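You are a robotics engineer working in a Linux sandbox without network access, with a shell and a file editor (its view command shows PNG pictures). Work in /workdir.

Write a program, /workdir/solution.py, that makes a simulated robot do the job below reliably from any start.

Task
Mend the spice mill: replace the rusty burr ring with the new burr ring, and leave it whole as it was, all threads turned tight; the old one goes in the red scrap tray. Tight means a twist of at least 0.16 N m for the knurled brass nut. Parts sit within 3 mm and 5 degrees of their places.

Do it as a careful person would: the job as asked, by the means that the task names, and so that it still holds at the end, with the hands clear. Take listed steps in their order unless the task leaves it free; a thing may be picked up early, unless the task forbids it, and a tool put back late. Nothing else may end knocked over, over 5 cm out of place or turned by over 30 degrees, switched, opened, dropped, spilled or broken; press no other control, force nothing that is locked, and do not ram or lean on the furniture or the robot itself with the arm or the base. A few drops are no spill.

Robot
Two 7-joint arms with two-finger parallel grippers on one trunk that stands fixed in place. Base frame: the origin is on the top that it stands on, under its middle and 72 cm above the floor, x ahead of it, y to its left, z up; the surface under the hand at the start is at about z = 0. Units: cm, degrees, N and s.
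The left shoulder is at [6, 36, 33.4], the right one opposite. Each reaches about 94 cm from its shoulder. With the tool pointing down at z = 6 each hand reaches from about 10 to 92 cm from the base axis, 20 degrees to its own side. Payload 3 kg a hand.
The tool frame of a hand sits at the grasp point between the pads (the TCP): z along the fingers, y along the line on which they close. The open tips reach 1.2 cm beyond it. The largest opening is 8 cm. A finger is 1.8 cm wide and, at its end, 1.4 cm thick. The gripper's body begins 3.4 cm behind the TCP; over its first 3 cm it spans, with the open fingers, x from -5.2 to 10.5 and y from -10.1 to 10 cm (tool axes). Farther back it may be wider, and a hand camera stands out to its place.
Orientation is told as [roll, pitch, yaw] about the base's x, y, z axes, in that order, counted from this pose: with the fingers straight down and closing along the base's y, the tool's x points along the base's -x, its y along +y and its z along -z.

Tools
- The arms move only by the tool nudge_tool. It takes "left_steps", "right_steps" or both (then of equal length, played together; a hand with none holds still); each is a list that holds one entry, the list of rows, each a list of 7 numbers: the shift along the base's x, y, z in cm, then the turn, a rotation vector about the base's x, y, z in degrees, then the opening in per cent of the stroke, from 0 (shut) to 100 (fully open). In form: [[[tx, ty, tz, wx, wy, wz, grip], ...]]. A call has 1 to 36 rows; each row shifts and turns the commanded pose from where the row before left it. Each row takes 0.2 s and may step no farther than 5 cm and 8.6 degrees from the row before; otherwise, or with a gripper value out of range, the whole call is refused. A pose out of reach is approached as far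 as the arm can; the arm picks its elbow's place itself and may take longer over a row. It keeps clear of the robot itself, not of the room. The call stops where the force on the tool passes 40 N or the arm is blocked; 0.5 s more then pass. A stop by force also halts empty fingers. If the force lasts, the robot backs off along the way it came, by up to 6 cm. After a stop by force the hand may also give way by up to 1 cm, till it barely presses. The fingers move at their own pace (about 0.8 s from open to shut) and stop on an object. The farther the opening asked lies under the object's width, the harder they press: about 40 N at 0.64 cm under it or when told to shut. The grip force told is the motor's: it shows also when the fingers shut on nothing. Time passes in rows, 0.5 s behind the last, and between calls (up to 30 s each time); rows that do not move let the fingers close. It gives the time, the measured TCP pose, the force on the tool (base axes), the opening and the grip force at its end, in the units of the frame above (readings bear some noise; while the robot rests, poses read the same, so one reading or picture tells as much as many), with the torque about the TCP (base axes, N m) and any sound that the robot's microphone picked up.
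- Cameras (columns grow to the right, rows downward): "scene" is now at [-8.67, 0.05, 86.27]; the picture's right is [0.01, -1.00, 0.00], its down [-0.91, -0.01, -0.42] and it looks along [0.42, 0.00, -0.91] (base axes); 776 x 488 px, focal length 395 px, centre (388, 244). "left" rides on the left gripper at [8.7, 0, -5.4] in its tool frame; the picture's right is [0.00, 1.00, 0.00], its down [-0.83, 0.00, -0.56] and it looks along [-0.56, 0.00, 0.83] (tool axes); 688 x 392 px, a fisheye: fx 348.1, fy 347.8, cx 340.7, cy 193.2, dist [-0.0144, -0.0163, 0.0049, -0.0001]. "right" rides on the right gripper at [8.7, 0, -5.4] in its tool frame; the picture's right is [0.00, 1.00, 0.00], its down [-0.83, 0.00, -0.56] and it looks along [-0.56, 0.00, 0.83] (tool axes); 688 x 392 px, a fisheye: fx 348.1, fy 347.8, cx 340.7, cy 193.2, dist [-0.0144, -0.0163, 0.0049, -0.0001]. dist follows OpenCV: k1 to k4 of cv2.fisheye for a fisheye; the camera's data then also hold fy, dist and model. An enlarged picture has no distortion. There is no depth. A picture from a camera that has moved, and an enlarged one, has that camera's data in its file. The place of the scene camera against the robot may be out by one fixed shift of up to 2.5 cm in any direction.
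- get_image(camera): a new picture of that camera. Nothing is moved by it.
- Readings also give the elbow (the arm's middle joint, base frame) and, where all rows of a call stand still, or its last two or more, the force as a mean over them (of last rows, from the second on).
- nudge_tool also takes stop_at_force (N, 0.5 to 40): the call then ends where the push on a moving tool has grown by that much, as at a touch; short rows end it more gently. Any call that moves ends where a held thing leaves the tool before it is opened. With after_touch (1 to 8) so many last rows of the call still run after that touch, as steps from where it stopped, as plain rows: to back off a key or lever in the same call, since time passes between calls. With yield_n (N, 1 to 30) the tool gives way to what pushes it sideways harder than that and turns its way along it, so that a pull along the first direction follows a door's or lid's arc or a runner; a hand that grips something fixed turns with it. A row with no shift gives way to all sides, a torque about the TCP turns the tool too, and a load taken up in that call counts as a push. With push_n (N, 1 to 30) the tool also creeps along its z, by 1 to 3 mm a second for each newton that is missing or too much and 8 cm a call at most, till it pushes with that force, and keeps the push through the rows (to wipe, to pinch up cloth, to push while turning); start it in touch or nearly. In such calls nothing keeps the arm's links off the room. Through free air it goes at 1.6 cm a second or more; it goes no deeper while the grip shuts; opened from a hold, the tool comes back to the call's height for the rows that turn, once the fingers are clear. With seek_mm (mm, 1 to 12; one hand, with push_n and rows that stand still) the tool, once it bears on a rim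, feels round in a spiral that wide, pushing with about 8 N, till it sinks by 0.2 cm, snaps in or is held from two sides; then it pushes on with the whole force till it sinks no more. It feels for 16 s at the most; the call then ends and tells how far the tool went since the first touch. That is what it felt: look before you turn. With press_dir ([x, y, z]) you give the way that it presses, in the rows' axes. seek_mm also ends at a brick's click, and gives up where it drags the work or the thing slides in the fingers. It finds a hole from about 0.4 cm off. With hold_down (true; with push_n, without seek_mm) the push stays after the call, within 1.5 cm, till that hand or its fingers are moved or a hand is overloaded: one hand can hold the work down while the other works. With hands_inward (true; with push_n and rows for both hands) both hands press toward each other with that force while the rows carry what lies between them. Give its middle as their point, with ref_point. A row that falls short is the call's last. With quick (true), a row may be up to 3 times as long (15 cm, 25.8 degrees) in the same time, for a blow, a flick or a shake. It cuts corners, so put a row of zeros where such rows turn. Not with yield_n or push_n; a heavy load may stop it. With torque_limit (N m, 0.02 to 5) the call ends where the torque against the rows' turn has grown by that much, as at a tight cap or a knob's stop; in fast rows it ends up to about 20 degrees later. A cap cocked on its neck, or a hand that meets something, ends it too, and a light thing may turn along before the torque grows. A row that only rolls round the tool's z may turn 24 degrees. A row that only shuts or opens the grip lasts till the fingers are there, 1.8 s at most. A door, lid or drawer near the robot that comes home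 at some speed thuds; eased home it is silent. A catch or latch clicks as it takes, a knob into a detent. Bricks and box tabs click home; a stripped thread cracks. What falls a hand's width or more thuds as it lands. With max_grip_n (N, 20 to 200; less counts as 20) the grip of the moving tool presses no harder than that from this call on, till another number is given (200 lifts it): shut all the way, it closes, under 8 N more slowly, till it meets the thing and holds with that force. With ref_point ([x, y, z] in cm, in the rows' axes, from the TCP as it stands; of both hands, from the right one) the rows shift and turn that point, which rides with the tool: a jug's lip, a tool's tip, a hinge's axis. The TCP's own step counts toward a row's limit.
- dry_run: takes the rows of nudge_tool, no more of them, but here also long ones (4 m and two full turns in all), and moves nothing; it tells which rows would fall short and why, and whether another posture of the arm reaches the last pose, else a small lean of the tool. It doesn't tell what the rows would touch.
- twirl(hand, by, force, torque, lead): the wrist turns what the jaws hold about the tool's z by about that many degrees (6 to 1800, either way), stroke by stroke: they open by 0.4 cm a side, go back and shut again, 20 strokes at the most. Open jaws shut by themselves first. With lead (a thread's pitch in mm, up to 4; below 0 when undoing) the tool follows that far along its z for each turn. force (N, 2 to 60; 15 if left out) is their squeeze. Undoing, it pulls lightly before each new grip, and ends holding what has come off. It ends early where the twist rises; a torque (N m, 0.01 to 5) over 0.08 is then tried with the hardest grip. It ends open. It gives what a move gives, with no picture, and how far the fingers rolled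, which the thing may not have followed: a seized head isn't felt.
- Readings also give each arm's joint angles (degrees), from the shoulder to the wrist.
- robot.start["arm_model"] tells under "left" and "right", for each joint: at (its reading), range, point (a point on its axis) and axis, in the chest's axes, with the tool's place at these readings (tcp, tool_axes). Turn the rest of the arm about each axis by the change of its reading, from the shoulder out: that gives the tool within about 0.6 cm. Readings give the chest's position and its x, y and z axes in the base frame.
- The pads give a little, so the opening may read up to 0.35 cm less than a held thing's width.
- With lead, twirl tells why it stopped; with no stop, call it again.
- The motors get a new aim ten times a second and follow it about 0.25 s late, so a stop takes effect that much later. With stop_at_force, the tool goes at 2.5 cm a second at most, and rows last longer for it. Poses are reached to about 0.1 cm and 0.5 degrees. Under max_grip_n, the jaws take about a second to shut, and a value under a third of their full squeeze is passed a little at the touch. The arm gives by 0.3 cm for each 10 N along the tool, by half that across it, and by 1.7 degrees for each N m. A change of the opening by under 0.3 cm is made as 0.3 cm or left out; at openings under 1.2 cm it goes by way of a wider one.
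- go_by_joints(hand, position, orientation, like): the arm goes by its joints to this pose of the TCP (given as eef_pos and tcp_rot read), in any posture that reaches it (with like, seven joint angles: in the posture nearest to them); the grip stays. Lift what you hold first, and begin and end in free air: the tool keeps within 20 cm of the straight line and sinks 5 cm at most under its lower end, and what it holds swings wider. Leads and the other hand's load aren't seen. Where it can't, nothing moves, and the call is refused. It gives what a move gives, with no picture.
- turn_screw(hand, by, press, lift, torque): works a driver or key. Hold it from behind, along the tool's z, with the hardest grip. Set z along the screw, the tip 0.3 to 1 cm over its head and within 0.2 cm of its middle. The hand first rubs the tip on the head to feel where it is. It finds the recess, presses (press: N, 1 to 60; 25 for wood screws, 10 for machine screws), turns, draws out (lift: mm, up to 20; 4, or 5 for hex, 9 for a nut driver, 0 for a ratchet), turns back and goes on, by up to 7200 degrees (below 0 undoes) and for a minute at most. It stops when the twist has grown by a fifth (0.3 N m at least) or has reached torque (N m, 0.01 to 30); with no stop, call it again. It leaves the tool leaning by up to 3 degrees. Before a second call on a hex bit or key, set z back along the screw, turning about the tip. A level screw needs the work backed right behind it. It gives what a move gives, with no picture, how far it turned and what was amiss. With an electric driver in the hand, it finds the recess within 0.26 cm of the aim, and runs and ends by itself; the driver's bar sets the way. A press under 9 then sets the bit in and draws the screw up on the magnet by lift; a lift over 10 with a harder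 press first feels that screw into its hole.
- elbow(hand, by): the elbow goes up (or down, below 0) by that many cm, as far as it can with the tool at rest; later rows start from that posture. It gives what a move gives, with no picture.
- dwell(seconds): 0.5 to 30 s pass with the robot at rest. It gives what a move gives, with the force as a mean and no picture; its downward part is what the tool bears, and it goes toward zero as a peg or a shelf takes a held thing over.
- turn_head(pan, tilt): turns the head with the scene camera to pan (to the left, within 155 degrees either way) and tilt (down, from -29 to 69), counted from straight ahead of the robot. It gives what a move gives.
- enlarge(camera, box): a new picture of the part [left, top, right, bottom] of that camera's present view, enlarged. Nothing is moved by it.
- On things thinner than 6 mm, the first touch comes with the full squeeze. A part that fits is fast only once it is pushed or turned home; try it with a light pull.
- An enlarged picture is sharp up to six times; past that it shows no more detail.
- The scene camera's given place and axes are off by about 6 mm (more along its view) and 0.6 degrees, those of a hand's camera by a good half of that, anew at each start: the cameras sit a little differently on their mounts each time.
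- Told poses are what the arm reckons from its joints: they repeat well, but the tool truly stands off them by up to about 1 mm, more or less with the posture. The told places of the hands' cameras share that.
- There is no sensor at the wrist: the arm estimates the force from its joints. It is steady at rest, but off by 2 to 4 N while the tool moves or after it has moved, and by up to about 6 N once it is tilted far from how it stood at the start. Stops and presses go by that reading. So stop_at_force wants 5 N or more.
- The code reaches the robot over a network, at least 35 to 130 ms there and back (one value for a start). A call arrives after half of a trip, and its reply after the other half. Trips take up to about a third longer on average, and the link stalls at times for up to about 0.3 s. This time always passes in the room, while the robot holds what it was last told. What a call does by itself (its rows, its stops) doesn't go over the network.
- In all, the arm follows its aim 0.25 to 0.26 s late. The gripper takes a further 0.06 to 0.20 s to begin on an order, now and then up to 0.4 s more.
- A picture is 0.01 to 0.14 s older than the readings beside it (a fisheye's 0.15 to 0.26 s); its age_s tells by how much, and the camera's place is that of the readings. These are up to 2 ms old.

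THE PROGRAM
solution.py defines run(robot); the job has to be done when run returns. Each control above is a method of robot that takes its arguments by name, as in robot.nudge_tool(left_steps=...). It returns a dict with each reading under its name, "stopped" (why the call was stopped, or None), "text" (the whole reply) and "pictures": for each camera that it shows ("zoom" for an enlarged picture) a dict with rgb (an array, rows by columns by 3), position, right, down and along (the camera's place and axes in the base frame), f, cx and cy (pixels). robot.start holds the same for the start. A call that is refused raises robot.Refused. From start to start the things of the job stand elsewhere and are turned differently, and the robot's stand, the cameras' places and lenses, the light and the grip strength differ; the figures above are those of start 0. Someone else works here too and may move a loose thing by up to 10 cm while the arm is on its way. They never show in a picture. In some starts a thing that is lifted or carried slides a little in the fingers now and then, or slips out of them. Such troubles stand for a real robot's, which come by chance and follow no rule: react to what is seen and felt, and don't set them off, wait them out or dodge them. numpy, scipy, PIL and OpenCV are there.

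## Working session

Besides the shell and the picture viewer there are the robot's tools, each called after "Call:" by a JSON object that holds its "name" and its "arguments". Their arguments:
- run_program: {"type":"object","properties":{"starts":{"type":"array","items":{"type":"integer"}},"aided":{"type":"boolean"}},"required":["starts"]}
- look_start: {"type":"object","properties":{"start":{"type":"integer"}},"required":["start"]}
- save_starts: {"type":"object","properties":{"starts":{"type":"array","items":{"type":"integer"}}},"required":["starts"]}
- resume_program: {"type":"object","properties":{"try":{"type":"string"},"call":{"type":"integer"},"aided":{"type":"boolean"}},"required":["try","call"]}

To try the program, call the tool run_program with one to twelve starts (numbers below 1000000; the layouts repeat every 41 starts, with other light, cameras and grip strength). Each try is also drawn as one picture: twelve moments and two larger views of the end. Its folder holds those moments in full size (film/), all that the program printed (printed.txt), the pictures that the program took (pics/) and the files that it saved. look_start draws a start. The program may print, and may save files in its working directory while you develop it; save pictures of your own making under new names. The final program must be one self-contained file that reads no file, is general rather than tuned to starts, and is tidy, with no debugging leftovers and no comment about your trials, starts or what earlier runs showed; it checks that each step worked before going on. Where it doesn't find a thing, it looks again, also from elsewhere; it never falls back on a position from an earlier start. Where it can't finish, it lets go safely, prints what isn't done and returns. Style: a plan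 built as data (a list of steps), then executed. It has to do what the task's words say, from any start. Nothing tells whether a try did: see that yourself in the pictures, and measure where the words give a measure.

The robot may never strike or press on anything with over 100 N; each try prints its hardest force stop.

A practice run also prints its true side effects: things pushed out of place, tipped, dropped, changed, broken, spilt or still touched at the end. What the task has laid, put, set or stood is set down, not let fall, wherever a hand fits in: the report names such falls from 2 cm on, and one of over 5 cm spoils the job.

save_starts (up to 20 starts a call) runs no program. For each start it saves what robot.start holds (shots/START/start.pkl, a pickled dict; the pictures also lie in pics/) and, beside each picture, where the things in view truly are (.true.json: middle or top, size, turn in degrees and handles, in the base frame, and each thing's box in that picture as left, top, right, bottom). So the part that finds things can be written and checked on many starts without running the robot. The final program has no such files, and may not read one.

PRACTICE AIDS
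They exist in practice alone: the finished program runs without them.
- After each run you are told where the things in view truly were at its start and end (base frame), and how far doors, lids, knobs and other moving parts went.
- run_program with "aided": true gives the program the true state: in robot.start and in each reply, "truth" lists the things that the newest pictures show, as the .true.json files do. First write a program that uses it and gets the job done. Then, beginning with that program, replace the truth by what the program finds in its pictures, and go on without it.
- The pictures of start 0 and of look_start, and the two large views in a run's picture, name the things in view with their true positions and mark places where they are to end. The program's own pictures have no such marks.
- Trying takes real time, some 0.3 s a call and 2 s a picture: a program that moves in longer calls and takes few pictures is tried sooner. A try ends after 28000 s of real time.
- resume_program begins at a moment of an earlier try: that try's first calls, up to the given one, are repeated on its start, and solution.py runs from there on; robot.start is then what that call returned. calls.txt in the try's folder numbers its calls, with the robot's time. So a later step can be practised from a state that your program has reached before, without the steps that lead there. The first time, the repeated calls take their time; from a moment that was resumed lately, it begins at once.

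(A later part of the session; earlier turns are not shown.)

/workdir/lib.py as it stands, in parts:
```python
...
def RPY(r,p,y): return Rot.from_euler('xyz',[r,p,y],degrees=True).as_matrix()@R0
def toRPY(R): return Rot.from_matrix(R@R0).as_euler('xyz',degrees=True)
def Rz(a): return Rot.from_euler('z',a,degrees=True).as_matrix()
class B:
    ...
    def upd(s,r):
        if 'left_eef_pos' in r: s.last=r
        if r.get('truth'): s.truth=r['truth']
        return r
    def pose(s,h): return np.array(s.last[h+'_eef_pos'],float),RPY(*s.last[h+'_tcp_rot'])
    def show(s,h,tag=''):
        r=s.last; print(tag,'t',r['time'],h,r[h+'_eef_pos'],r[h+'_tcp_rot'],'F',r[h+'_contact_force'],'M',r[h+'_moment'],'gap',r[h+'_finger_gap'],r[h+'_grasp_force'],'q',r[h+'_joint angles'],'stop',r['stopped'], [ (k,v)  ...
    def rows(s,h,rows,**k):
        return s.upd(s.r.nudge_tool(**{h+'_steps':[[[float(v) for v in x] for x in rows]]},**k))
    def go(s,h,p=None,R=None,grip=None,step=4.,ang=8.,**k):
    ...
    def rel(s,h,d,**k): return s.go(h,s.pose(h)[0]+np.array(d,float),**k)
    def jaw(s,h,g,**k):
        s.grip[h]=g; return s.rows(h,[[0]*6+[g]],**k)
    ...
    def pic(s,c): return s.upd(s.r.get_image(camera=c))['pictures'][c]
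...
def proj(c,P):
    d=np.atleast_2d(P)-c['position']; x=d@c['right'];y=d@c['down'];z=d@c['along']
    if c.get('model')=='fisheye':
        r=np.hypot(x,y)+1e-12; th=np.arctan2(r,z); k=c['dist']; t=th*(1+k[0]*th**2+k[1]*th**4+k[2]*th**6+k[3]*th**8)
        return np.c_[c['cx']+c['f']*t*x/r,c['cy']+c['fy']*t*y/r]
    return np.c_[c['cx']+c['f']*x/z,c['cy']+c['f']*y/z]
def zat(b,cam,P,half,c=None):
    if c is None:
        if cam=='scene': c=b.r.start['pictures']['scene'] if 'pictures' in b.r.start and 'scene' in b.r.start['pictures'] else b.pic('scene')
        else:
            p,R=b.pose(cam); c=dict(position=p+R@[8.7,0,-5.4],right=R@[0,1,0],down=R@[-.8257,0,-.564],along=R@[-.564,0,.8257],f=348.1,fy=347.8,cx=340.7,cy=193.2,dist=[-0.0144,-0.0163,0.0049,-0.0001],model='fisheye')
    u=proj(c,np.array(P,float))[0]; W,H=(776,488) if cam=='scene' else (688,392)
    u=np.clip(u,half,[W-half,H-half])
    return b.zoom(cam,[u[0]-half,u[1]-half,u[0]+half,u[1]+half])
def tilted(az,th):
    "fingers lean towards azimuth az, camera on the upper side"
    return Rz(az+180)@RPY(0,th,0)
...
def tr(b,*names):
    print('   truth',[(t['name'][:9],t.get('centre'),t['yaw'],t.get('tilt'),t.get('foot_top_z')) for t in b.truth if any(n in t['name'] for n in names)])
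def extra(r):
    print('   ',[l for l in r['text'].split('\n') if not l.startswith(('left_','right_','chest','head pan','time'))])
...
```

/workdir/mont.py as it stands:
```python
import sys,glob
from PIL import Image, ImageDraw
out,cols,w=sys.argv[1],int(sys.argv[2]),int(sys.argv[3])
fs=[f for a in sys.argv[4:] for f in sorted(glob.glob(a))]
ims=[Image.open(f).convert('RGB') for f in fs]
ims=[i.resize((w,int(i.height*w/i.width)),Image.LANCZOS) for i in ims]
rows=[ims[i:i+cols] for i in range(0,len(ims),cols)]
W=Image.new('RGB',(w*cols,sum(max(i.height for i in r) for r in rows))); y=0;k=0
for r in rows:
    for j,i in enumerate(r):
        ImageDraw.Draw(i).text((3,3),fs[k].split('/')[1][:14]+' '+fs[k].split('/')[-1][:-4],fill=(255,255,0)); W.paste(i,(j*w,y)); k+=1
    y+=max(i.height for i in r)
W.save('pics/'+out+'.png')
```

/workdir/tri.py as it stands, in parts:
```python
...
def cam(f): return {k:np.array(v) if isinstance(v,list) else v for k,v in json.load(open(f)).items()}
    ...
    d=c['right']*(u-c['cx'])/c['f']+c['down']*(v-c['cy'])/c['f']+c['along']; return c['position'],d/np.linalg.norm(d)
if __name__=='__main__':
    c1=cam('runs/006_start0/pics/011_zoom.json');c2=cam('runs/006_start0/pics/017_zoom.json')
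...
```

View /workdir/pics/a.png

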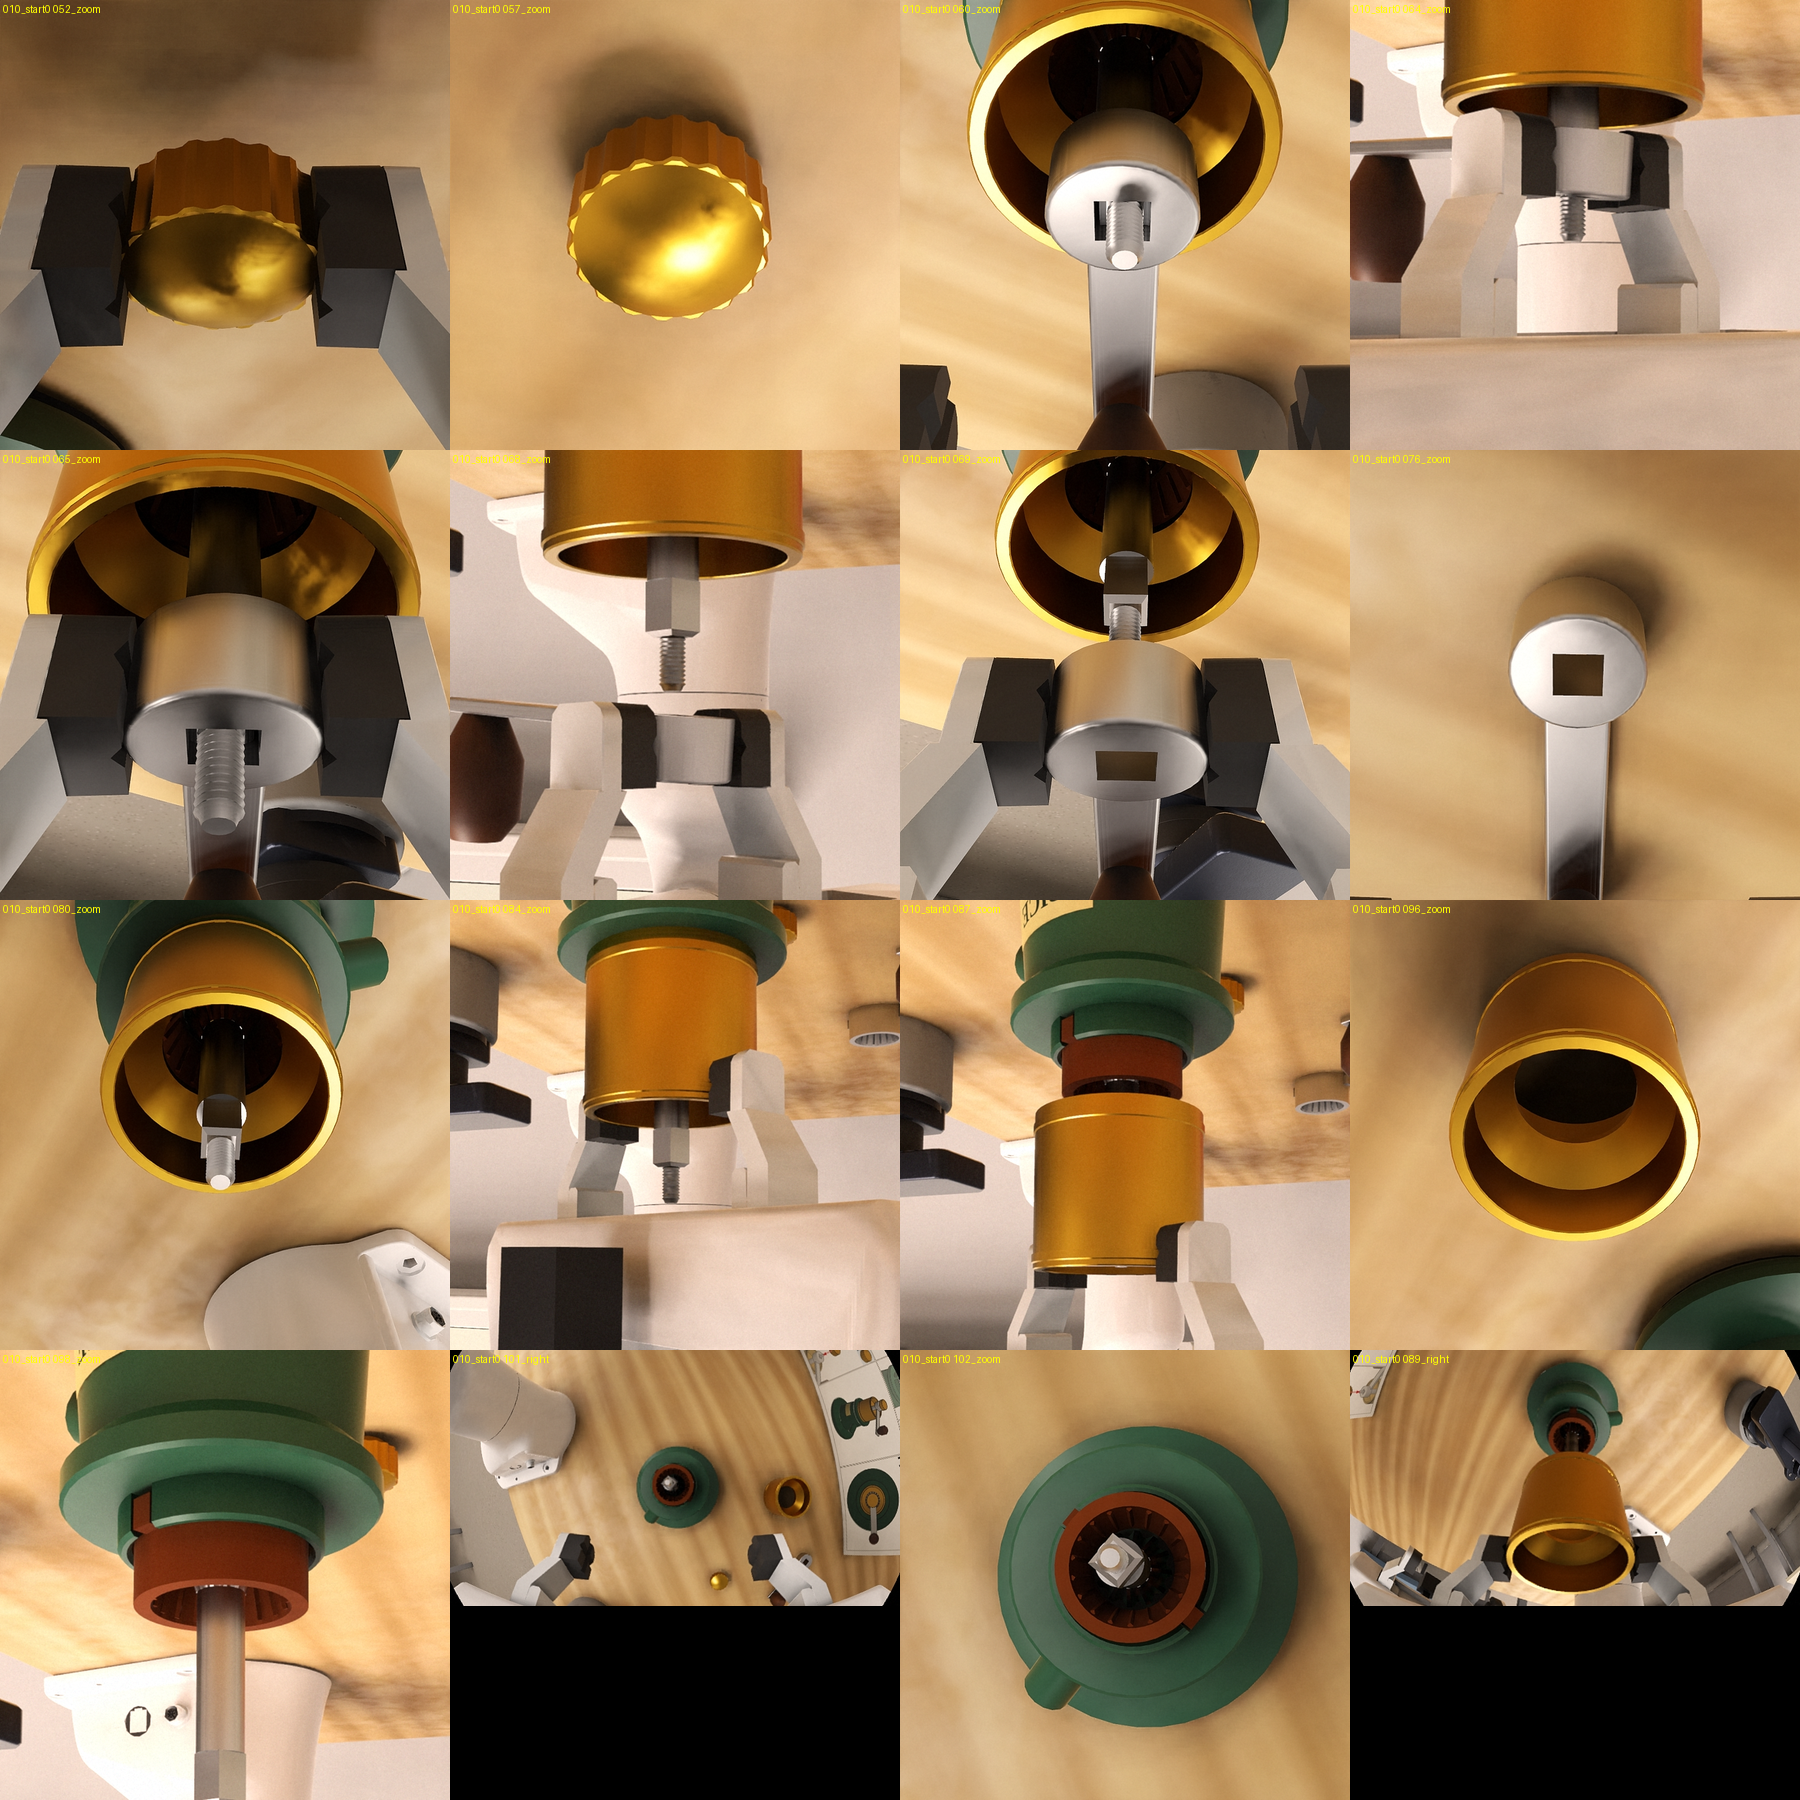

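```bash
cd /workdir; cat > rect.py <<'E'
from lib import *
from tri import cam
import cv2,sys
def rect(f,c0,z,half,n=700,yaw=0):
    c=cam(f.replace('.png','.json')); im=cv2.imread(f)
    a=(np.arange(n)-n/2)*2*half/n; X,Y=np.meshgrid(a,-a); P=np.stack([X,Y,0*X],-1).reshape(-1,3)@Rz(yaw).T+[c0[0],c0[1],z]
    u=proj(c,P).astype(np.float32).reshape(n,n,2); o=cv2.remap(im,u[...,0],u[...,1],cv2.INTER_CUBIC)
    return o
def side(f,c0,z,half,n=700):
    c=cam(f.replace('.png','.json')); im=cv2.imread(f)
    d=np.array([*c0,0])-c['position']; d[2]=0; d/=np.linalg.norm(d); e=np.cross(d,[0,0,1])
    a=(np.arange(n)-n/2)*2*half/n; X,Y=np.meshgrid(a,-a); P=X.reshape(-1,1)*e+Y.reshape(-1,1)*[0,0,1]+[*c0,z]
    u=proj(c,P).astype(np.float32).reshape(n,n,2); return cv2.remap(im,u[...,0],u[...,1],cv2.INTER_CUBIC)
if __name__=='__main__':
    d='runs/010_start0/pics/'
    g=lambda o,k=.7:(255*(o/255.)**k).astype(np.uint8)
    A=np.hstack([g(rect(d+'102_zoom.png',(24,16),9.8,3.5,yaw=-153),.5),g(side(d+'098_zoom.png',(24,16),10.5,3.5))])
    Bq=np.hstack([side(d+'068_zoom.png',(24,16),16,1.75),rect(d+'076_zoom.png',(38.1,-4),1.4,1.75,yaw=-154)])
    cv2.imwrite('pics/a.png',np.vstack([A,Bq]))
E
python3 rect.py
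```

```text
(no output)
```

View /workdir/pics/a.png

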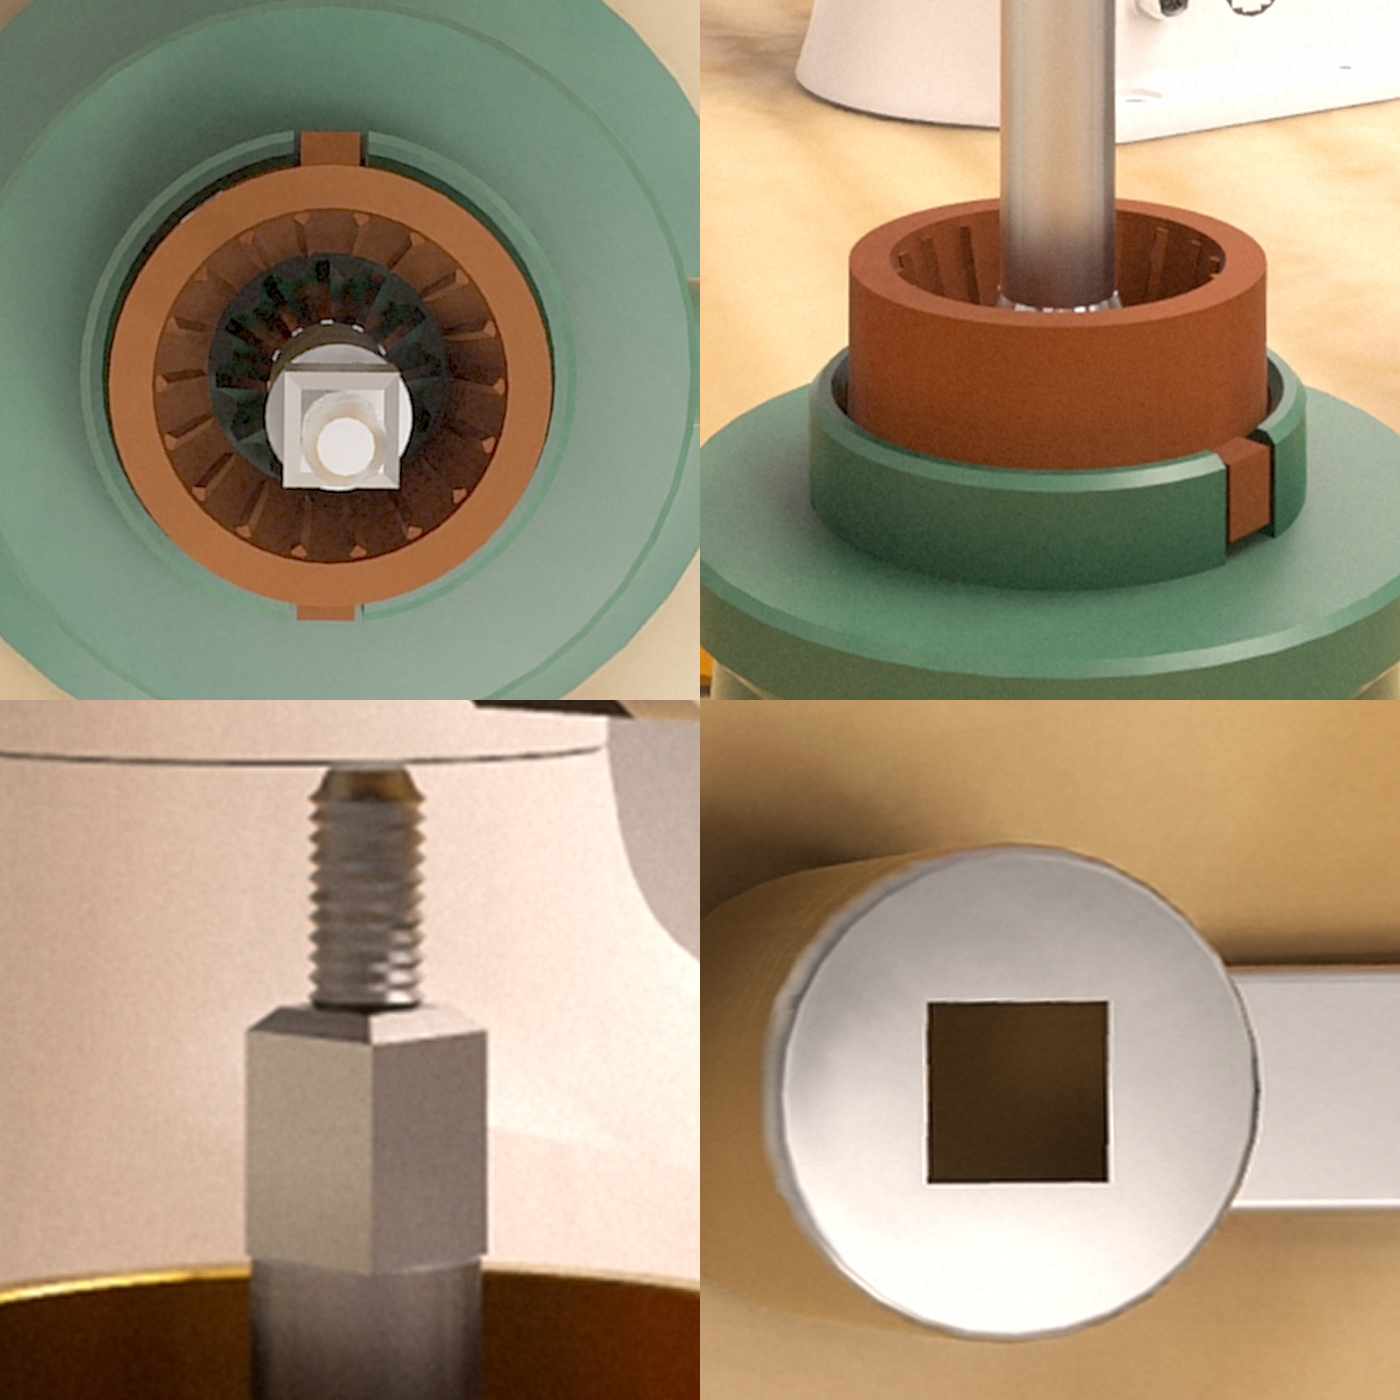

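```bash
cd /workdir; cat >> lib.py <<'E'
class Kin:
    def __init__(s,start,h):
        m=start['arm_model'][h]; s.at=np.array(m['at']); s.lo,s.hi=np.array(m['range']).T
        s.pt=np.array(m['point'])+np.array(start['chest position']); s.ax=np.array(m['axis']); s.ax/=np.linalg.norm(s.ax,axis=1)[:,None]
        s.tcp=np.array(m['tcp'])+np.array(start['chest position']); s.R=np.array(m['tool_axes']).T
        s.K=np.array([np.cross(np.eye(3),a) for a in s.ax])
    def fk(s,q):
        q=np.atleast_2d(q); a=np.radians(q-s.at); n=len(q); R=np.tile(np.eye(3),(n,1,1)); t=np.zeros((n,3)); P=[];A=[]
        for i in range(7):
            p=R@s.pt[i]+t; P.append(p); A.append(R@s.ax[i])
            R=R@(np.eye(3)+np.sin(a[:,i])[:,None,None]*s.K[i]+(1-np.cos(a[:,i]))[:,None,None]*(s.K[i]@s.K[i])); t=p-R@s.pt[i]
        return R@s.tcp+t,R@s.R,np.stack(P,1),np.stack(A,1)
    def ik(s,p,R,q,it=60,pull=.0):
        q=np.atleast_2d(np.array(q,float)).copy(); mid=(s.lo+s.hi)/2; half=(s.hi-s.lo)/2
        for k in range(it):
            t,Rq,P,A=s.fk(q); e=np.c_[(p-t)/30,Rot.from_matrix(R@Rq.transpose(0,2,1)).as_rotvec()]
            J=np.concatenate([np.cross(A,t[:,None]-P)/30,A],2).transpose(0,2,1)
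            Ji=J.transpose(0,2,1)@np.linalg.inv(J@J.transpose(0,2,1)+1e-3*np.eye(6))
            g=-pull*(k<it-10)*((q-mid)/half)**5
            d=(Ji@(e-(J@g[...,None])[...,0])[...,None])[...,0]+g
            d*=np.minimum(1,.4/(np.abs(d).max(1)+1e-9))[:,None]
            q=np.clip(q+np.degrees(d),s.lo+1,s.hi-1)
        return q,np.linalg.norm(e,axis=1)<2e-3
    def margin(s,q): return np.minimum(q-s.lo,s.hi-q).min(-1)
def gbj(b,h,p,R,q):
    return b.upd(b.r.go_by_joints(hand=h,position=[float(v) for v in p],orientation=[float(v) for v in toRPY(R)],like=[float(v) for v in q]))
E
cat > t1.py <<'E'
from lib import *
d=pickle.load(open('shots/0/start.pkl','rb')); k=Kin(d,'right')
print(k.fk([13.8, 27.7, 57.7, 125.5, -34.3, 44.0, -113.0])[0],[24.03, 15.93, 15.87]); print(k.fk([-82.5, -37.8, 139.4, 124.2, 45.4, 34.1, -96.5])[0],[38.12, 8.04, 5.25])
rng=np.random.default_rng(0)
for az in range(0,360,30):
    q0=rng.uniform(k.lo*.6,k.hi*.6,(60,7)); q0[:,3]=120;q0[:,5]=70
    q,ok=k.ik(np.array([24,16,11.5]),tilted(az,45),q0,pull=.3); q=q[ok]; el=k.fk(q)[2][:,3,2] if len(q) else []
    if len(q):
        i=np.argmax(np.minimum(k.margin(q),20)+el*.5); print(az,len(q),q[i].round(),k.margin(q[i]).round(),el[i].round())
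E
python3 t1.py
```

```text
[[24.01683139 15.98977551 15.91369761]] [24.03, 15.93, 15.87]
[[38.04848447  8.00139563  5.20352568]] [38.12, 8.04, 5.25]
0 49 [ 82.  23.  -2. 126. -69.  47. -43.] 48.0 59.0
30 51 [  77.   19.   -3.  132. -102.   29.  -41.] 42.0 61.0
60 34 [  29.   25.   39.  132. -141.   23.  -44.] 23.0 59.0
90 45 [ 77.  19.  -5. 130. 135.  19.  32.] 29.0 60.0
120 54 [ 67.  20.  -1. 132.  93.  35.  43.] 42.0 60.0
150 52 [ 57.  24.   4. 123.  61.  52.  43.] 51.0 59.0
180 54 [ 57.  32.   3. 109.  39.  70.  36.] 65.0 56.0
210 54 [67. 40. -5. 93. 25. 88. 21.] 59.0 52.0
240 57 [65. 45.  5. 84.  3. 96.  9.] 54.0 50.0
270 52 [ 76.  44.  -1.  86. -10.  94. -12.] 55.0 50.0
300 50 [ 82.  38.  -2.  98. -26.  83. -28.] 61.0 53.0
330 45 [ 86.  30.  -3. 113. -44.  65. -38.] 61.0 57.0
```

```bash
cd /workdir; cat >> lib.py <<'E'
def bestq(k,p,R,near=None):
    rng=np.random.default_rng(0); q0=rng.uniform(k.lo*.5,k.hi*.5,(40,7)); q0[:,3]=120;q0[:,5]=70;q0[:,2]=0
    q,ok=k.ik(np.array(p,float),R,q0,pull=.3); q=q[ok]; el=k.fk(q)[2][:,3,2]
    return q[np.argmax(np.minimum(k.margin(q),25)+el*.5-.05*abs(q[:,2]))]
E
cat > body.py <<'E'
def run(robot):
    b=B(robot); M=np.array([24.,16,0]); h='right'
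    k=Kin(pickle.load(open('/workdir/shots/0/start.pkl','rb')),h) if 'arm_model' not in robot.start else Kin(robot.start,h)
    b.rel(h,[0,-8,8]); R=tilted(117,45); p=np.array([26,12,28.]); q=bestq(k,p,R); print(q.round(1))
    extra(gbj(b,h,p,R,q)); b.show(h)
    b.go(h,[26.3,11.5,14],R,grip=75); b.show(h); b.pic(h); zat(b,h,[24,16,11],110)
    b.go(h,[24,16,13.5],R); b.show(h); b.pic(h); zat(b,'left',[24,16,13],100)
    extra(b.go(h,[24,16,11.5],R,step=.4,stop_at_force=6)); b.show(h); zat(b,'left',[24,16,12],80)
    b.jaw(h,0); b.show(h); zat(b,h,[24,16,11],100); zat(b,'left',[24,16,12],80); tr(b,'rusty','mill')
    extra(b.rel(h,[0,0,3],step=.4,stop_at_force=15)); b.show(h); zat(b,'left',[24,16,12],80); tr(b,'rusty','mill')
    b.rel(h,[0,0,7]); b.pic(h); zat(b,h,b.pose(h)[0],110);  tr(b,'rusty','mill')
    b.go(h,[30,4,22],R); zat(b,h,[24,16,10],100); zat(b,'left',[24,16,11],60)
    p=np.array([38,-16,22.]); R=tilted(150,45); q=bestq(k,p,R); print(q.round(1)); extra(gbj(b,h,p,R,q)); b.show(h)
    b.go(h,[38,-16,4],R); b.show(h); extra(b.rel(h,[0,0,-2.5],step=.3,stop_at_force=6)); b.show(h); tr(b,'rusty')
    b.jaw(h,80); b.rel(h,[0,0,8]); tr(b,'rusty'); zat(b,h,[38,-16,2],100)
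    R=Rz(-90)@RPY(0,-50,0); b.go('left',[28,30,32]); b.go('left',[12,22,28],Rz(-120)@RPY(0,-40,0)); b.show('left'); b.pic('left')
E
cat lib.py body.py > solution.py; tail -2 runs/010_start0/calls.txt
```

```text
86 258.6 s get_image
87 258.6 s enlarge
```

Call:
{"name": "resume_program", "arguments": {"try": "runs/010_start0", "call": 87, "aided": true}}

```text
start 0: the program ran to its end; ended at 290 s after 30 calls; force stops 1, the hardest at 40 N; side effects: none; picture: runs/011_start0/film.png
truly, at the start (base frame, cm): green spice mill middle [24.0, 16.0, 8.6], turned -154.0 degrees; new burr ring middle [28.0, -19.2, 1.1], turned -64.0 degrees; brass hopper middle [24.0, 16.0, 11.7], turned -154.0 degrees; steel crank middle [20.7, 14.4, 16.7], turned -154.0 degrees; knurled brass nut middle [24.0, 16.0, 17.1], turned -154.0 degrees; rusty burr ring middle [24.0, 16.0, 10.1], turned -154.0 degrees; scrap top [38.1, -31.4, 0.4], turned -90.0 degrees; leaflet middle [61.2, 9.8, 13.3], turned -105.0 degrees
truly, at the end (base frame, cm): green spice mill middle [24.0, 16.0, 8.6], turned -153.0 degrees; new burr ring middle [28.0, -19.2, 1.1], turned -64.0 degrees; brass hopper middle [38.2, 8.0, 2.7], turned -156.0 degrees; steel crank middle [34.8, -5.6, 1.9], turned -154.0 degrees; knurled brass nut middle [23.9, 0.0, 1.0], turned 142.0 degrees; rusty burr ring middle [38.0, -15.9, 1.1], turned -127.0 degrees; scrap top [38.1, -31.4, 0.4], turned -90.0 degrees; red scrap tray middle [38.1, -31.4, 1.3], turned -90.0 degrees; leaflet middle [61.2, 9.8, 13.3], turned -105.0 degrees
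1, 93.0, 32.0, 45.7] stop None []
    ["right joints allow a turn about the tool's z of: [70.0, -250.0]", 'stops so far: 1, the hardest at 40 N']
 t 272.0 right [23.98, 15.9, 11.43] [0.0, 45.5, -63.0] F [-0.3, -0.7, -0.4] M [-0.07, -0.07, 0.26] gap 6.01 0.1 q [63.9, 19.4, 2.9, 132.2, 96.5, 32.7, 41.4] stop None []
 t 273.8 right [24.02, 15.98, 11.57] [0.2, 45.3, -63.0] F [2.1, -2.4, 2.0] M [0.12, -0.03, 0.14] gap 4.13 40.2 q [64.0, 19.3, 2.9, 132.1, 96.2, 32.4, 41.8] stop None []
   truth [('green spi', [24.0, 16.0, 8.6], -153.0, 0, [0.0, 17.3]), ('rusty bur', [24.0, 16.0, 10.1], -154.0, 0, [9.0, 11.3])]
    ["right joints allow a turn about the tool's z of: [70.0, -250.0]", 'stops so far: 1, the hardest at 40 N']
 t 276.2 right [23.94, 15.98, 14.45] [0.1, 45.2, -63.0] F [0.0, -2.5, -2.0] M [0.08, -0.14, 0.1] gap 4.13 39.8 q [63.9, 15.1, 3.1, 133.6, 92.0, 32.2, 47.0] stop None []
   truth [('green spi', [24.0, 16.0, 8.6], -153.0, 0, [0.0, 17.3]), ('rusty bur', [23.9, 16.0, 13.0], -154.0, 0, [11.9, 14.1])]
   truth [('green spi', [24.0, 16.0, 8.6], -153.0, 0, [0.0, 17.3]), ('rusty bur', [23.9, 16.0, 20.0], -153.0, 0, [18.9, 21.1])]
[ 15.8  -0.9   1.3 139.   31.9  78.2  29.9]
    ['stops so far: 1, the hardest at 40 N']
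 t 281.9 right [38.06, -15.99, 21.98] [0.0, 45.0, -29.8] F [-0.3, -0.9, -1.8] M [-0.01, -0.03, -0.01] gap 4.13 39.3 q [36.2, -0.7, -19.1, 138.8, 31.7, 78.2, 30.0] stop None []
 t 283.5 right [37.95, -16.0, 3.95] [0.4, 45.0, -29.9] F [0.2, -1.4, -0.4] M [-0.15, -0.24, -0.02] gap 4.11 38.8 q [33.7, 25.9, -13.7, 136.4, 45.3, 61.6, 11.9] stop None []
    ["right joints allow a turn about the tool's z of: [110.0, -230.0]", 'stops so far: 1, the hardest at 40 N', "stopped in row 7 (right hand): the force on the tool changed by as much as was asked; the commanded pose now lies on the row's line, as far along as the tool got"]
 t 285.4 right [38.0, -15.94, 2.7] [0.3, 45.0, -30.0] F [1.2, -0.4, 0.1] M [-0.22, -0.14, 0.11] gap 4.1 38.6 q [33.4, 28.0, -13.0, 135.5, 46.2, 60.7, 11.0] stop stopped in row 7 (right hand): the force on the tool changed by as much as was asked; the commanded pose now lies on the row's line, as far along as the tool got []
   truth [('rusty bur', [38.0, -15.9, 1.1], -127.0, 0, [0.0, 2.3])]
   truth [('rusty bur', [38.0, -15.9, 1.1], -127.0, 0, [0.0, 2.3])]
 t 290.3 left [21.74, 26.87, 30.41] [0.2, -46.3, -113.9] F [-0.8, 0.3, 2.1] M [0.28, -0.15, 0.14] gap 8.0 0.1 q [-16.0, -62.5, 1.9, 173.8, 36.3, 100.2, -133.2] stop None []
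```

```bash
cd /workdir; cat runs/011_start0/printed.txt | cut -c1-220 | head -12; ls runs/011_start0/pics/*.png | xargs -n1 basename | tr '\n' ' '
```

```text
[ 62.6  -6.5  -1.5 141.   68.6  38.8  70.3]
    ['stops so far: 1, the hardest at 40 N']
 t 266.6 right [26.0, 12.09, 28.03] [-0.2, 45.0, -63.2] F [0.9, -2.5, 0.4] M [-0.01, 0.12, 0.19] gap 8.0 0.0 q [56.4, -6.4, 4.5, 140.7, 69.1, 39.5, 70.3] stop None []
 t 268.1 right [26.34, 11.43, 13.94] [-0.2, 45.0, -63.1] F [0.5, -1.7, -0.5] M [0.07, -0.18, 0.29] gap 6.01 0.0 q [61.8, 12.1, -0.6, 138.6, 90.1, 36.0, 43.8] stop None []
 t 270.0 right [24.07, 15.99, 13.57] [0.4, 44.8, -62.8] F [0.5, -1.8, 0.1] M [-0.16, -0.13, 0.31] gap 6.01 0.2 q [64.5, 16.3, 2.5, 133.1, 93.0, 32.0, 45.7] stop None []
    ["right joints allow a turn about the tool's z of: [70.0, -250.0]", 'stops so far: 1, the hardest at 40 N']
 t 272.0 right [23.98, 15.9, 11.43] [0.0, 45.5, -63.0] F [-0.3, -0.7, -0.4] M [-0.07, -0.07, 0.26] gap 6.01 0.1 q [63.9, 19.4, 2.9, 132.2, 96.5, 32.7, 41.4] stop None []
 t 273.8 right [24.02, 15.98, 11.57] [0.2, 45.3, -63.0] F [2.1, -2.4, 2.0] M [0.12, -0.03, 0.14] gap 4.13 40.2 q [64.0, 19.3, 2.9, 132.1, 96.2, 32.4, 41.8] stop None []
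   truth [('green spi', [24.0, 16.0, 8.6], -153.0, 0, [0.0, 17.3]), ('rusty bur', [24.0, 16.0, 10.1], -154.0, 0, [9.0, 11.3])]
    ["right joints allow a turn about the tool's z of: [70.0, -250.0]", 'stops so far: 1, the hardest at 40 N']
 t 276.2 right [23.94, 15.98, 14.45] [0.1, 45.2, -63.0] F [0.0, -2.5, -2.0] M [0.08, -0.14, 0.1] gap 4.13 39.8 q [63.9, 15.1, 3.1, 133.6, 92.0, 32.2, 47.0] stop None []
   truth [('green spi', [24.0, 16.0, 8.6], -153.0, 0, [0.0, 17.3]), ('rusty bur', [23.9, 16.0, 13.0], -154.0, 0, [11.9, 14.1])]
103_zoom.png 108_right.png 109_zoom.png 111_right.png 112_zoom.png 114_zoom.png 116_zoom.png 117_zoom.png 119_zoom.png 121_right.png 122_zoom.png 124_zoom.png 125_zoom.png 132_zoom.png 135_left.png 
```

```bash
cd /workdir; python3 mont.py a 4 450 'runs/011_start0/pics/109*.png' 'runs/011_start0/pics/11[2-9]*.png' 'runs/011_start0/pics/1[23]*.png'; sed -n 86,95p runs/011_start0/calls.txt | tr '\n' ';'
```

```text
86 258.0 s get_image;87 258.1 s enlarge;88 260.4 s nudge_tool;89 266.6 s go_by_joints;90 268.1 s nudge_tool;91 268.2 s get_image;92 268.3 s enlarge;93 270.0 s nudge_tool;94 270.1 s get_image;95 270.2 s enlarge;
```

View /workdir/pics/a.png

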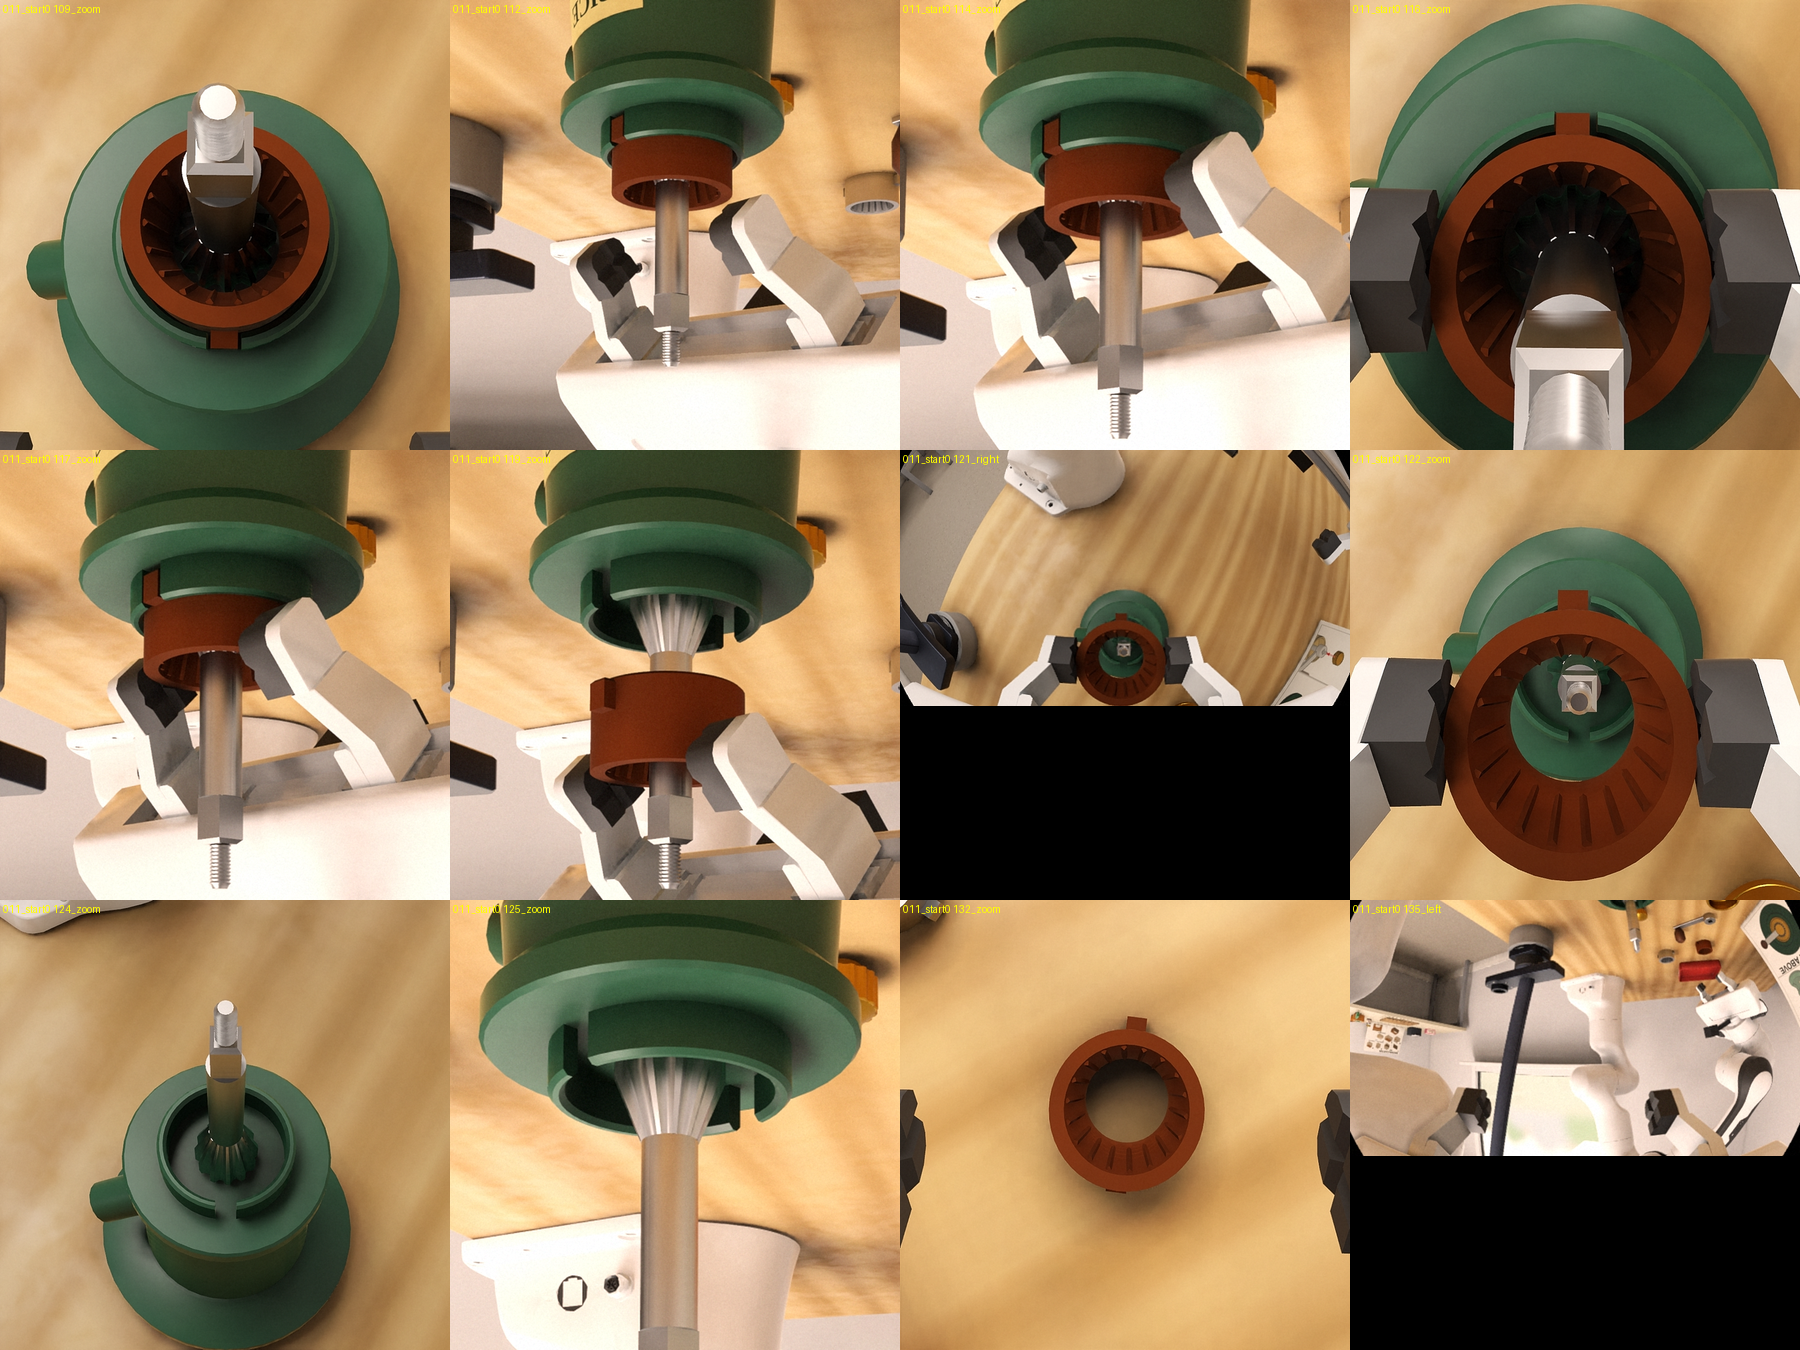

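```bash
cd /workdir; sed -n 14,30p runs/008_start0/calls.txt | tr '\n' ';'; cat > body.py <<'E'
def run(robot):
    b=B(robot); h='right'; b.grip[h]=0
    b.show(h)
    r=b.upd(robot.twirl(hand=h,by=360,force=20,lead=1.0,torque=0.25)); extra(r); b.show(h); tr(b,'nut','crank','mill')
    r=b.upd(robot.twirl(hand=h,by=90,force=20,lead=1.0,torque=0.4)); extra(r); b.show(h); tr(b,'nut','crank','mill')
    p,R=b.pose(h); b.jaw(h,50); b.go(h,[24,16,17.6],RPY(0,0,120)); b.jaw(h,0,max_grip_n=200); b.show(h)
    for i in range(12):
        r=b.rows(h,[[0,0,0,0,0,-2,0]]+[[0,0,0,0,0,0,0]]*2); print(r[h+'_tcp_rot'],r[h+'_moment'],r[h+'_contact_force'],r[h+'_grasp_force']); tr(b,'nut','mill')
E
cat lib.py body.py > solution.py
```

```text
14 14.5 s nudge_tool;15 14.7 s enlarge;16 16.9 s nudge_tool;17 18.2 s nudge_tool;18 19.0 s nudge_tool;19 20.0 s nudge_tool;20 20.1 s enlarge;21 20.9 s nudge_tool;22 21.7 s nudge_tool;23 22.5 s nudge_tool;24 23.3 s nudge_tool;25 24.1 s nudge_tool;26 26.0 s nudge_tool;27 27.9 s nudge_tool;28 29.6 s nudge_tool;29 29.8 s enlarge;30 80.7 s twirl;
```

Call:
{"name": "resume_program", "arguments": {"try": "runs/008_start0", "call": 28, "aided": true}}

```text
start 0: the program ran to its end; ended at 81 s after 17 calls; force stops 0; side effects: sm nut is still touched; picture: runs/012_start0/film.png
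truly, at the start (base frame, cm): green spice mill middle [24.0, 16.0, 8.6], turned -154.0 degrees; new burr ring middle [28.0, -19.2, 1.1], turned -64.0 degrees; brass hopper middle [24.0, 16.0, 11.7], turned -154.0 degrees; steel crank middle [20.7, 14.4, 16.7], turned -154.0 degrees; knurled brass nut middle [24.0, 16.0, 17.1], turned -154.0 degrees; rusty burr ring middle [24.0, 16.0, 10.1], turned -154.0 degrees; scrap top [38.1, -31.4, 0.4], turned -90.0 degrees; leaflet middle [61.2, 9.8, 13.3], turned -105.0 degrees
truly, at the end (base frame, cm): green spice mill middle [24.0, 16.0, 8.6], turned -154.0 degrees; new burr ring middle [28.0, -19.2, 1.1], turned -64.0 degrees; brass hopper middle [24.1, 16.0, 11.7], turned -154.0 degrees; steel crank middle [20.7, 14.4, 16.7], turned -154.0 degrees; knurled brass nut middle [24.0, 16.0, 17.1], turned 175.0 degrees; rusty burr ring middle [24.1, 16.0, 10.1], turned -154.0 degrees; scrap top [38.1, -31.4, 0.4], turned -90.0 degrees; leaflet middle [61.2, 9.8, 13.3], turned -105.0 degrees
 [14.8, 18.6]), ('knurled b', [24.0, 16.0, 17.1], -171.0, 0, [16.2, 18.1])]
 t 66.8 right [24.07, 15.96, 17.55] [0.0, -0.1, 120.1] F [2.3, 1.9, -0.9] M [0.03, 0.11, -0.09] gap 2.55 40.3 q [26.8, 18.2, 44.3, 126.4, -19.0, 41.8, -36.1] stop None []
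[0.0, -0.1, 118.6] [-0.03, 0.22, 0.22] [1.9, -0.5, -0.4] 40.1
   truth [('green spi', [24.0, 16.0, 8.6], -154.0, 0, [0.0, 17.3]), ('knurled b', [24.0, 16.0, 17.1], -173.0, 0, [16.2, 18.1])]
[0.0, -0.1, 116.7] [-0.01, 0.12, 0.19] [0.3, -0.7, 0.5] 40.2
   truth [('green spi', [24.0, 16.0, 8.6], -154.0, 0, [0.0, 17.3]), ('knurled b', [24.0, 16.0, 17.1], -175.0, 0, [16.2, 18.1])]
[0.0, -0.1, 114.8] [0.03, 0.07, 0.26] [0.4, -1.0, -0.2] 40.1
   truth [('green spi', [24.0, 16.0, 8.6], -154.0, 0, [0.0, 17.3]), ('knurled b', [24.0, 16.0, 17.1], -176.0, 0, [16.2, 18.1])]
[0.0, -0.1, 112.9] [-0.07, 0.03, 0.3] [0.8, -1.7, 1.2] 40.0
   truth [('green spi', [24.0, 16.0, 8.6], -154.0, 0, [0.0, 17.3]), ('knurled b', [24.0, 16.0, 17.1], -178.0, 0, [16.2, 18.1])]
[0.0, -0.1, 110.9] [-0.05, 0.02, 0.37] [0.4, 0.1, -0.2] 40.1
   truth [('green spi', [24.0, 16.0, 8.6], -154.0, 0, [0.0, 17.3]), ('knurled b', [24.0, 16.0, 17.1], 180.0, 0, [16.2, 18.1])]
[0.0, -0.1, 109.2] [0.1, 0.04, 0.4] [0.6, 0.0, -0.2] 39.4
   truth [('green spi', [24.0, 16.0, 8.6], -154.0, 0, [0.0, 17.3]), ('knurled b', [24.0, 16.0, 17.1], 178.0, 0, [16.2, 18.1])]
[0.0, -0.1, 106.9] [0.04, 0.19, 0.44] [1.4, -0.1, -0.3] 40.1
   truth [('green spi', [24.0, 16.0, 8.6], -154.0, 0, [0.0, 17.3]), ('knurled b', [24.0, 16.0, 17.1], 177.0, 0, [16.2, 18.1])]
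[0.0, -0.1, 105.2] [-0.05, 0.09, 0.35] [0.7, 0.5, 0.1] 39.6
   truth [('green spi', [24.0, 16.0, 8.6], -154.0, 0, [0.0, 17.3]), ('knurled b', [24.0, 16.0, 17.1], 177.0, 0, [16.2, 18.1])]
[0.0, -0.1, 102.7] [-0.1, 0.19, 0.36] [1.5, 0.8, 0.2] 39.6
   truth [('green spi', [24.0, 16.0, 8.6], -154.0, 0, [0.0, 17.3]), ('knurled b', [24.0, 16.0, 17.1], 176.0, 0, [16.2, 18.1])]
[0.0, -0.1, 100.8] [-0.14, -0.03, 0.31] [0.8, 0.9, 0.0] 39.9
   truth [('green spi', [24.0, 16.0, 8.6], -154.0, 0, [0.0, 17.3]), ('knurled b', [24.0, 16.0, 17.1], 176.0, 0, [16.2, 18.1])]
[0.0, -0.1, 98.9] [-0.19, -0.07, 0.23] [1.3, 3.7, -0.1] 39.7
   truth [('green spi', [24.0, 16.0, 8.6], -154.0, 0, [0.0, 17.3]), ('knurled b', [24.0, 16.0, 17.1], 176.0, 0, [16.2, 18.1])]
[0.0, -0.1, 96.8] [-0.22, 0.09, 0.26] [1.1, -0.3, 0.3] 40.1
   truth [('green spi', [24.0, 16.0, 8.6], -154.0, 0, [0.0, 17.3]), ('knurled b', [24.0, 16.0, 17.1], 175.0, 0, [16.2, 18.1])]
```

```bash
cd /workdir; cat runs/012_start0/printed.txt | cut -c1-260 | head -9
```

```text
 t 29.6 right [24.07, 15.96, 17.62] [0.0, -0.3, 104.7] F [2.6, -0.6, 2.5] M [-0.14, -0.01, -0.07] gap 2.55 39.7 q [26.2, 18.3, 45.0, 126.4, -19.2, 41.8, -20.6] stop None []
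    ['fingers rolled: 101.0', 'strokes: 3', 'stopped: the twist at the wrist rose to the torque asked for']
 t 45.5 right [24.07, 16.01, 17.56] [0.0, -0.3, 28.2] F [0.7, -0.8, -0.5] M [-0.05, 0.13, -0.15] gap 4.02 0.0 q [39.2, 15.3, 31.8, 126.7, -12.6, 40.7, 51.4] stop the twist at the wrist rose to the torque asked for []
   truth [('green spi', [24.0, 16.0, 8.6], -154.0, 0, [0.0, 17.3]), ('steel cra', [20.7, 14.3, 16.7], -153.0, 0, [14.8, 18.6]), ('knurled b', [24.0, 16.0, 17.1], -170.0, 0, [16.2, 18.1])]
    ['fingers rolled: 90.0', 'strokes: 2']
 t 61.2 right [24.04, 15.98, 17.56] [0.1, -0.3, -1.8] F [-0.1, -0.1, -0.7] M [-0.13, 0.15, 0.04] gap 4.11 0.1 q [44.0, 14.6, 27.0, 126.7, -10.6, 40.5, 80.1] stop None []
   truth [('green spi', [24.0, 16.0, 8.6], -154.0, 0, [0.0, 17.3]), ('steel cra', [20.7, 14.3, 16.7], -154.0, 0, [14.8, 18.6]), ('knurled b', [24.0, 16.0, 17.1], -171.0, 0, [16.2, 18.1])]
 t 66.8 right [24.07, 15.96, 17.55] [0.0, -0.1, 120.1] F [2.3, 1.9, -0.9] M [0.03, 0.11, -0.09] gap 2.55 40.3 q [26.8, 18.2, 44.3, 126.4, -19.0, 41.8, -36.1] stop None []
[0.0, -0.1, 118.6] [-0.03, 0.22, 0.22] [1.9, -0.5, -0.4] 40.1
```

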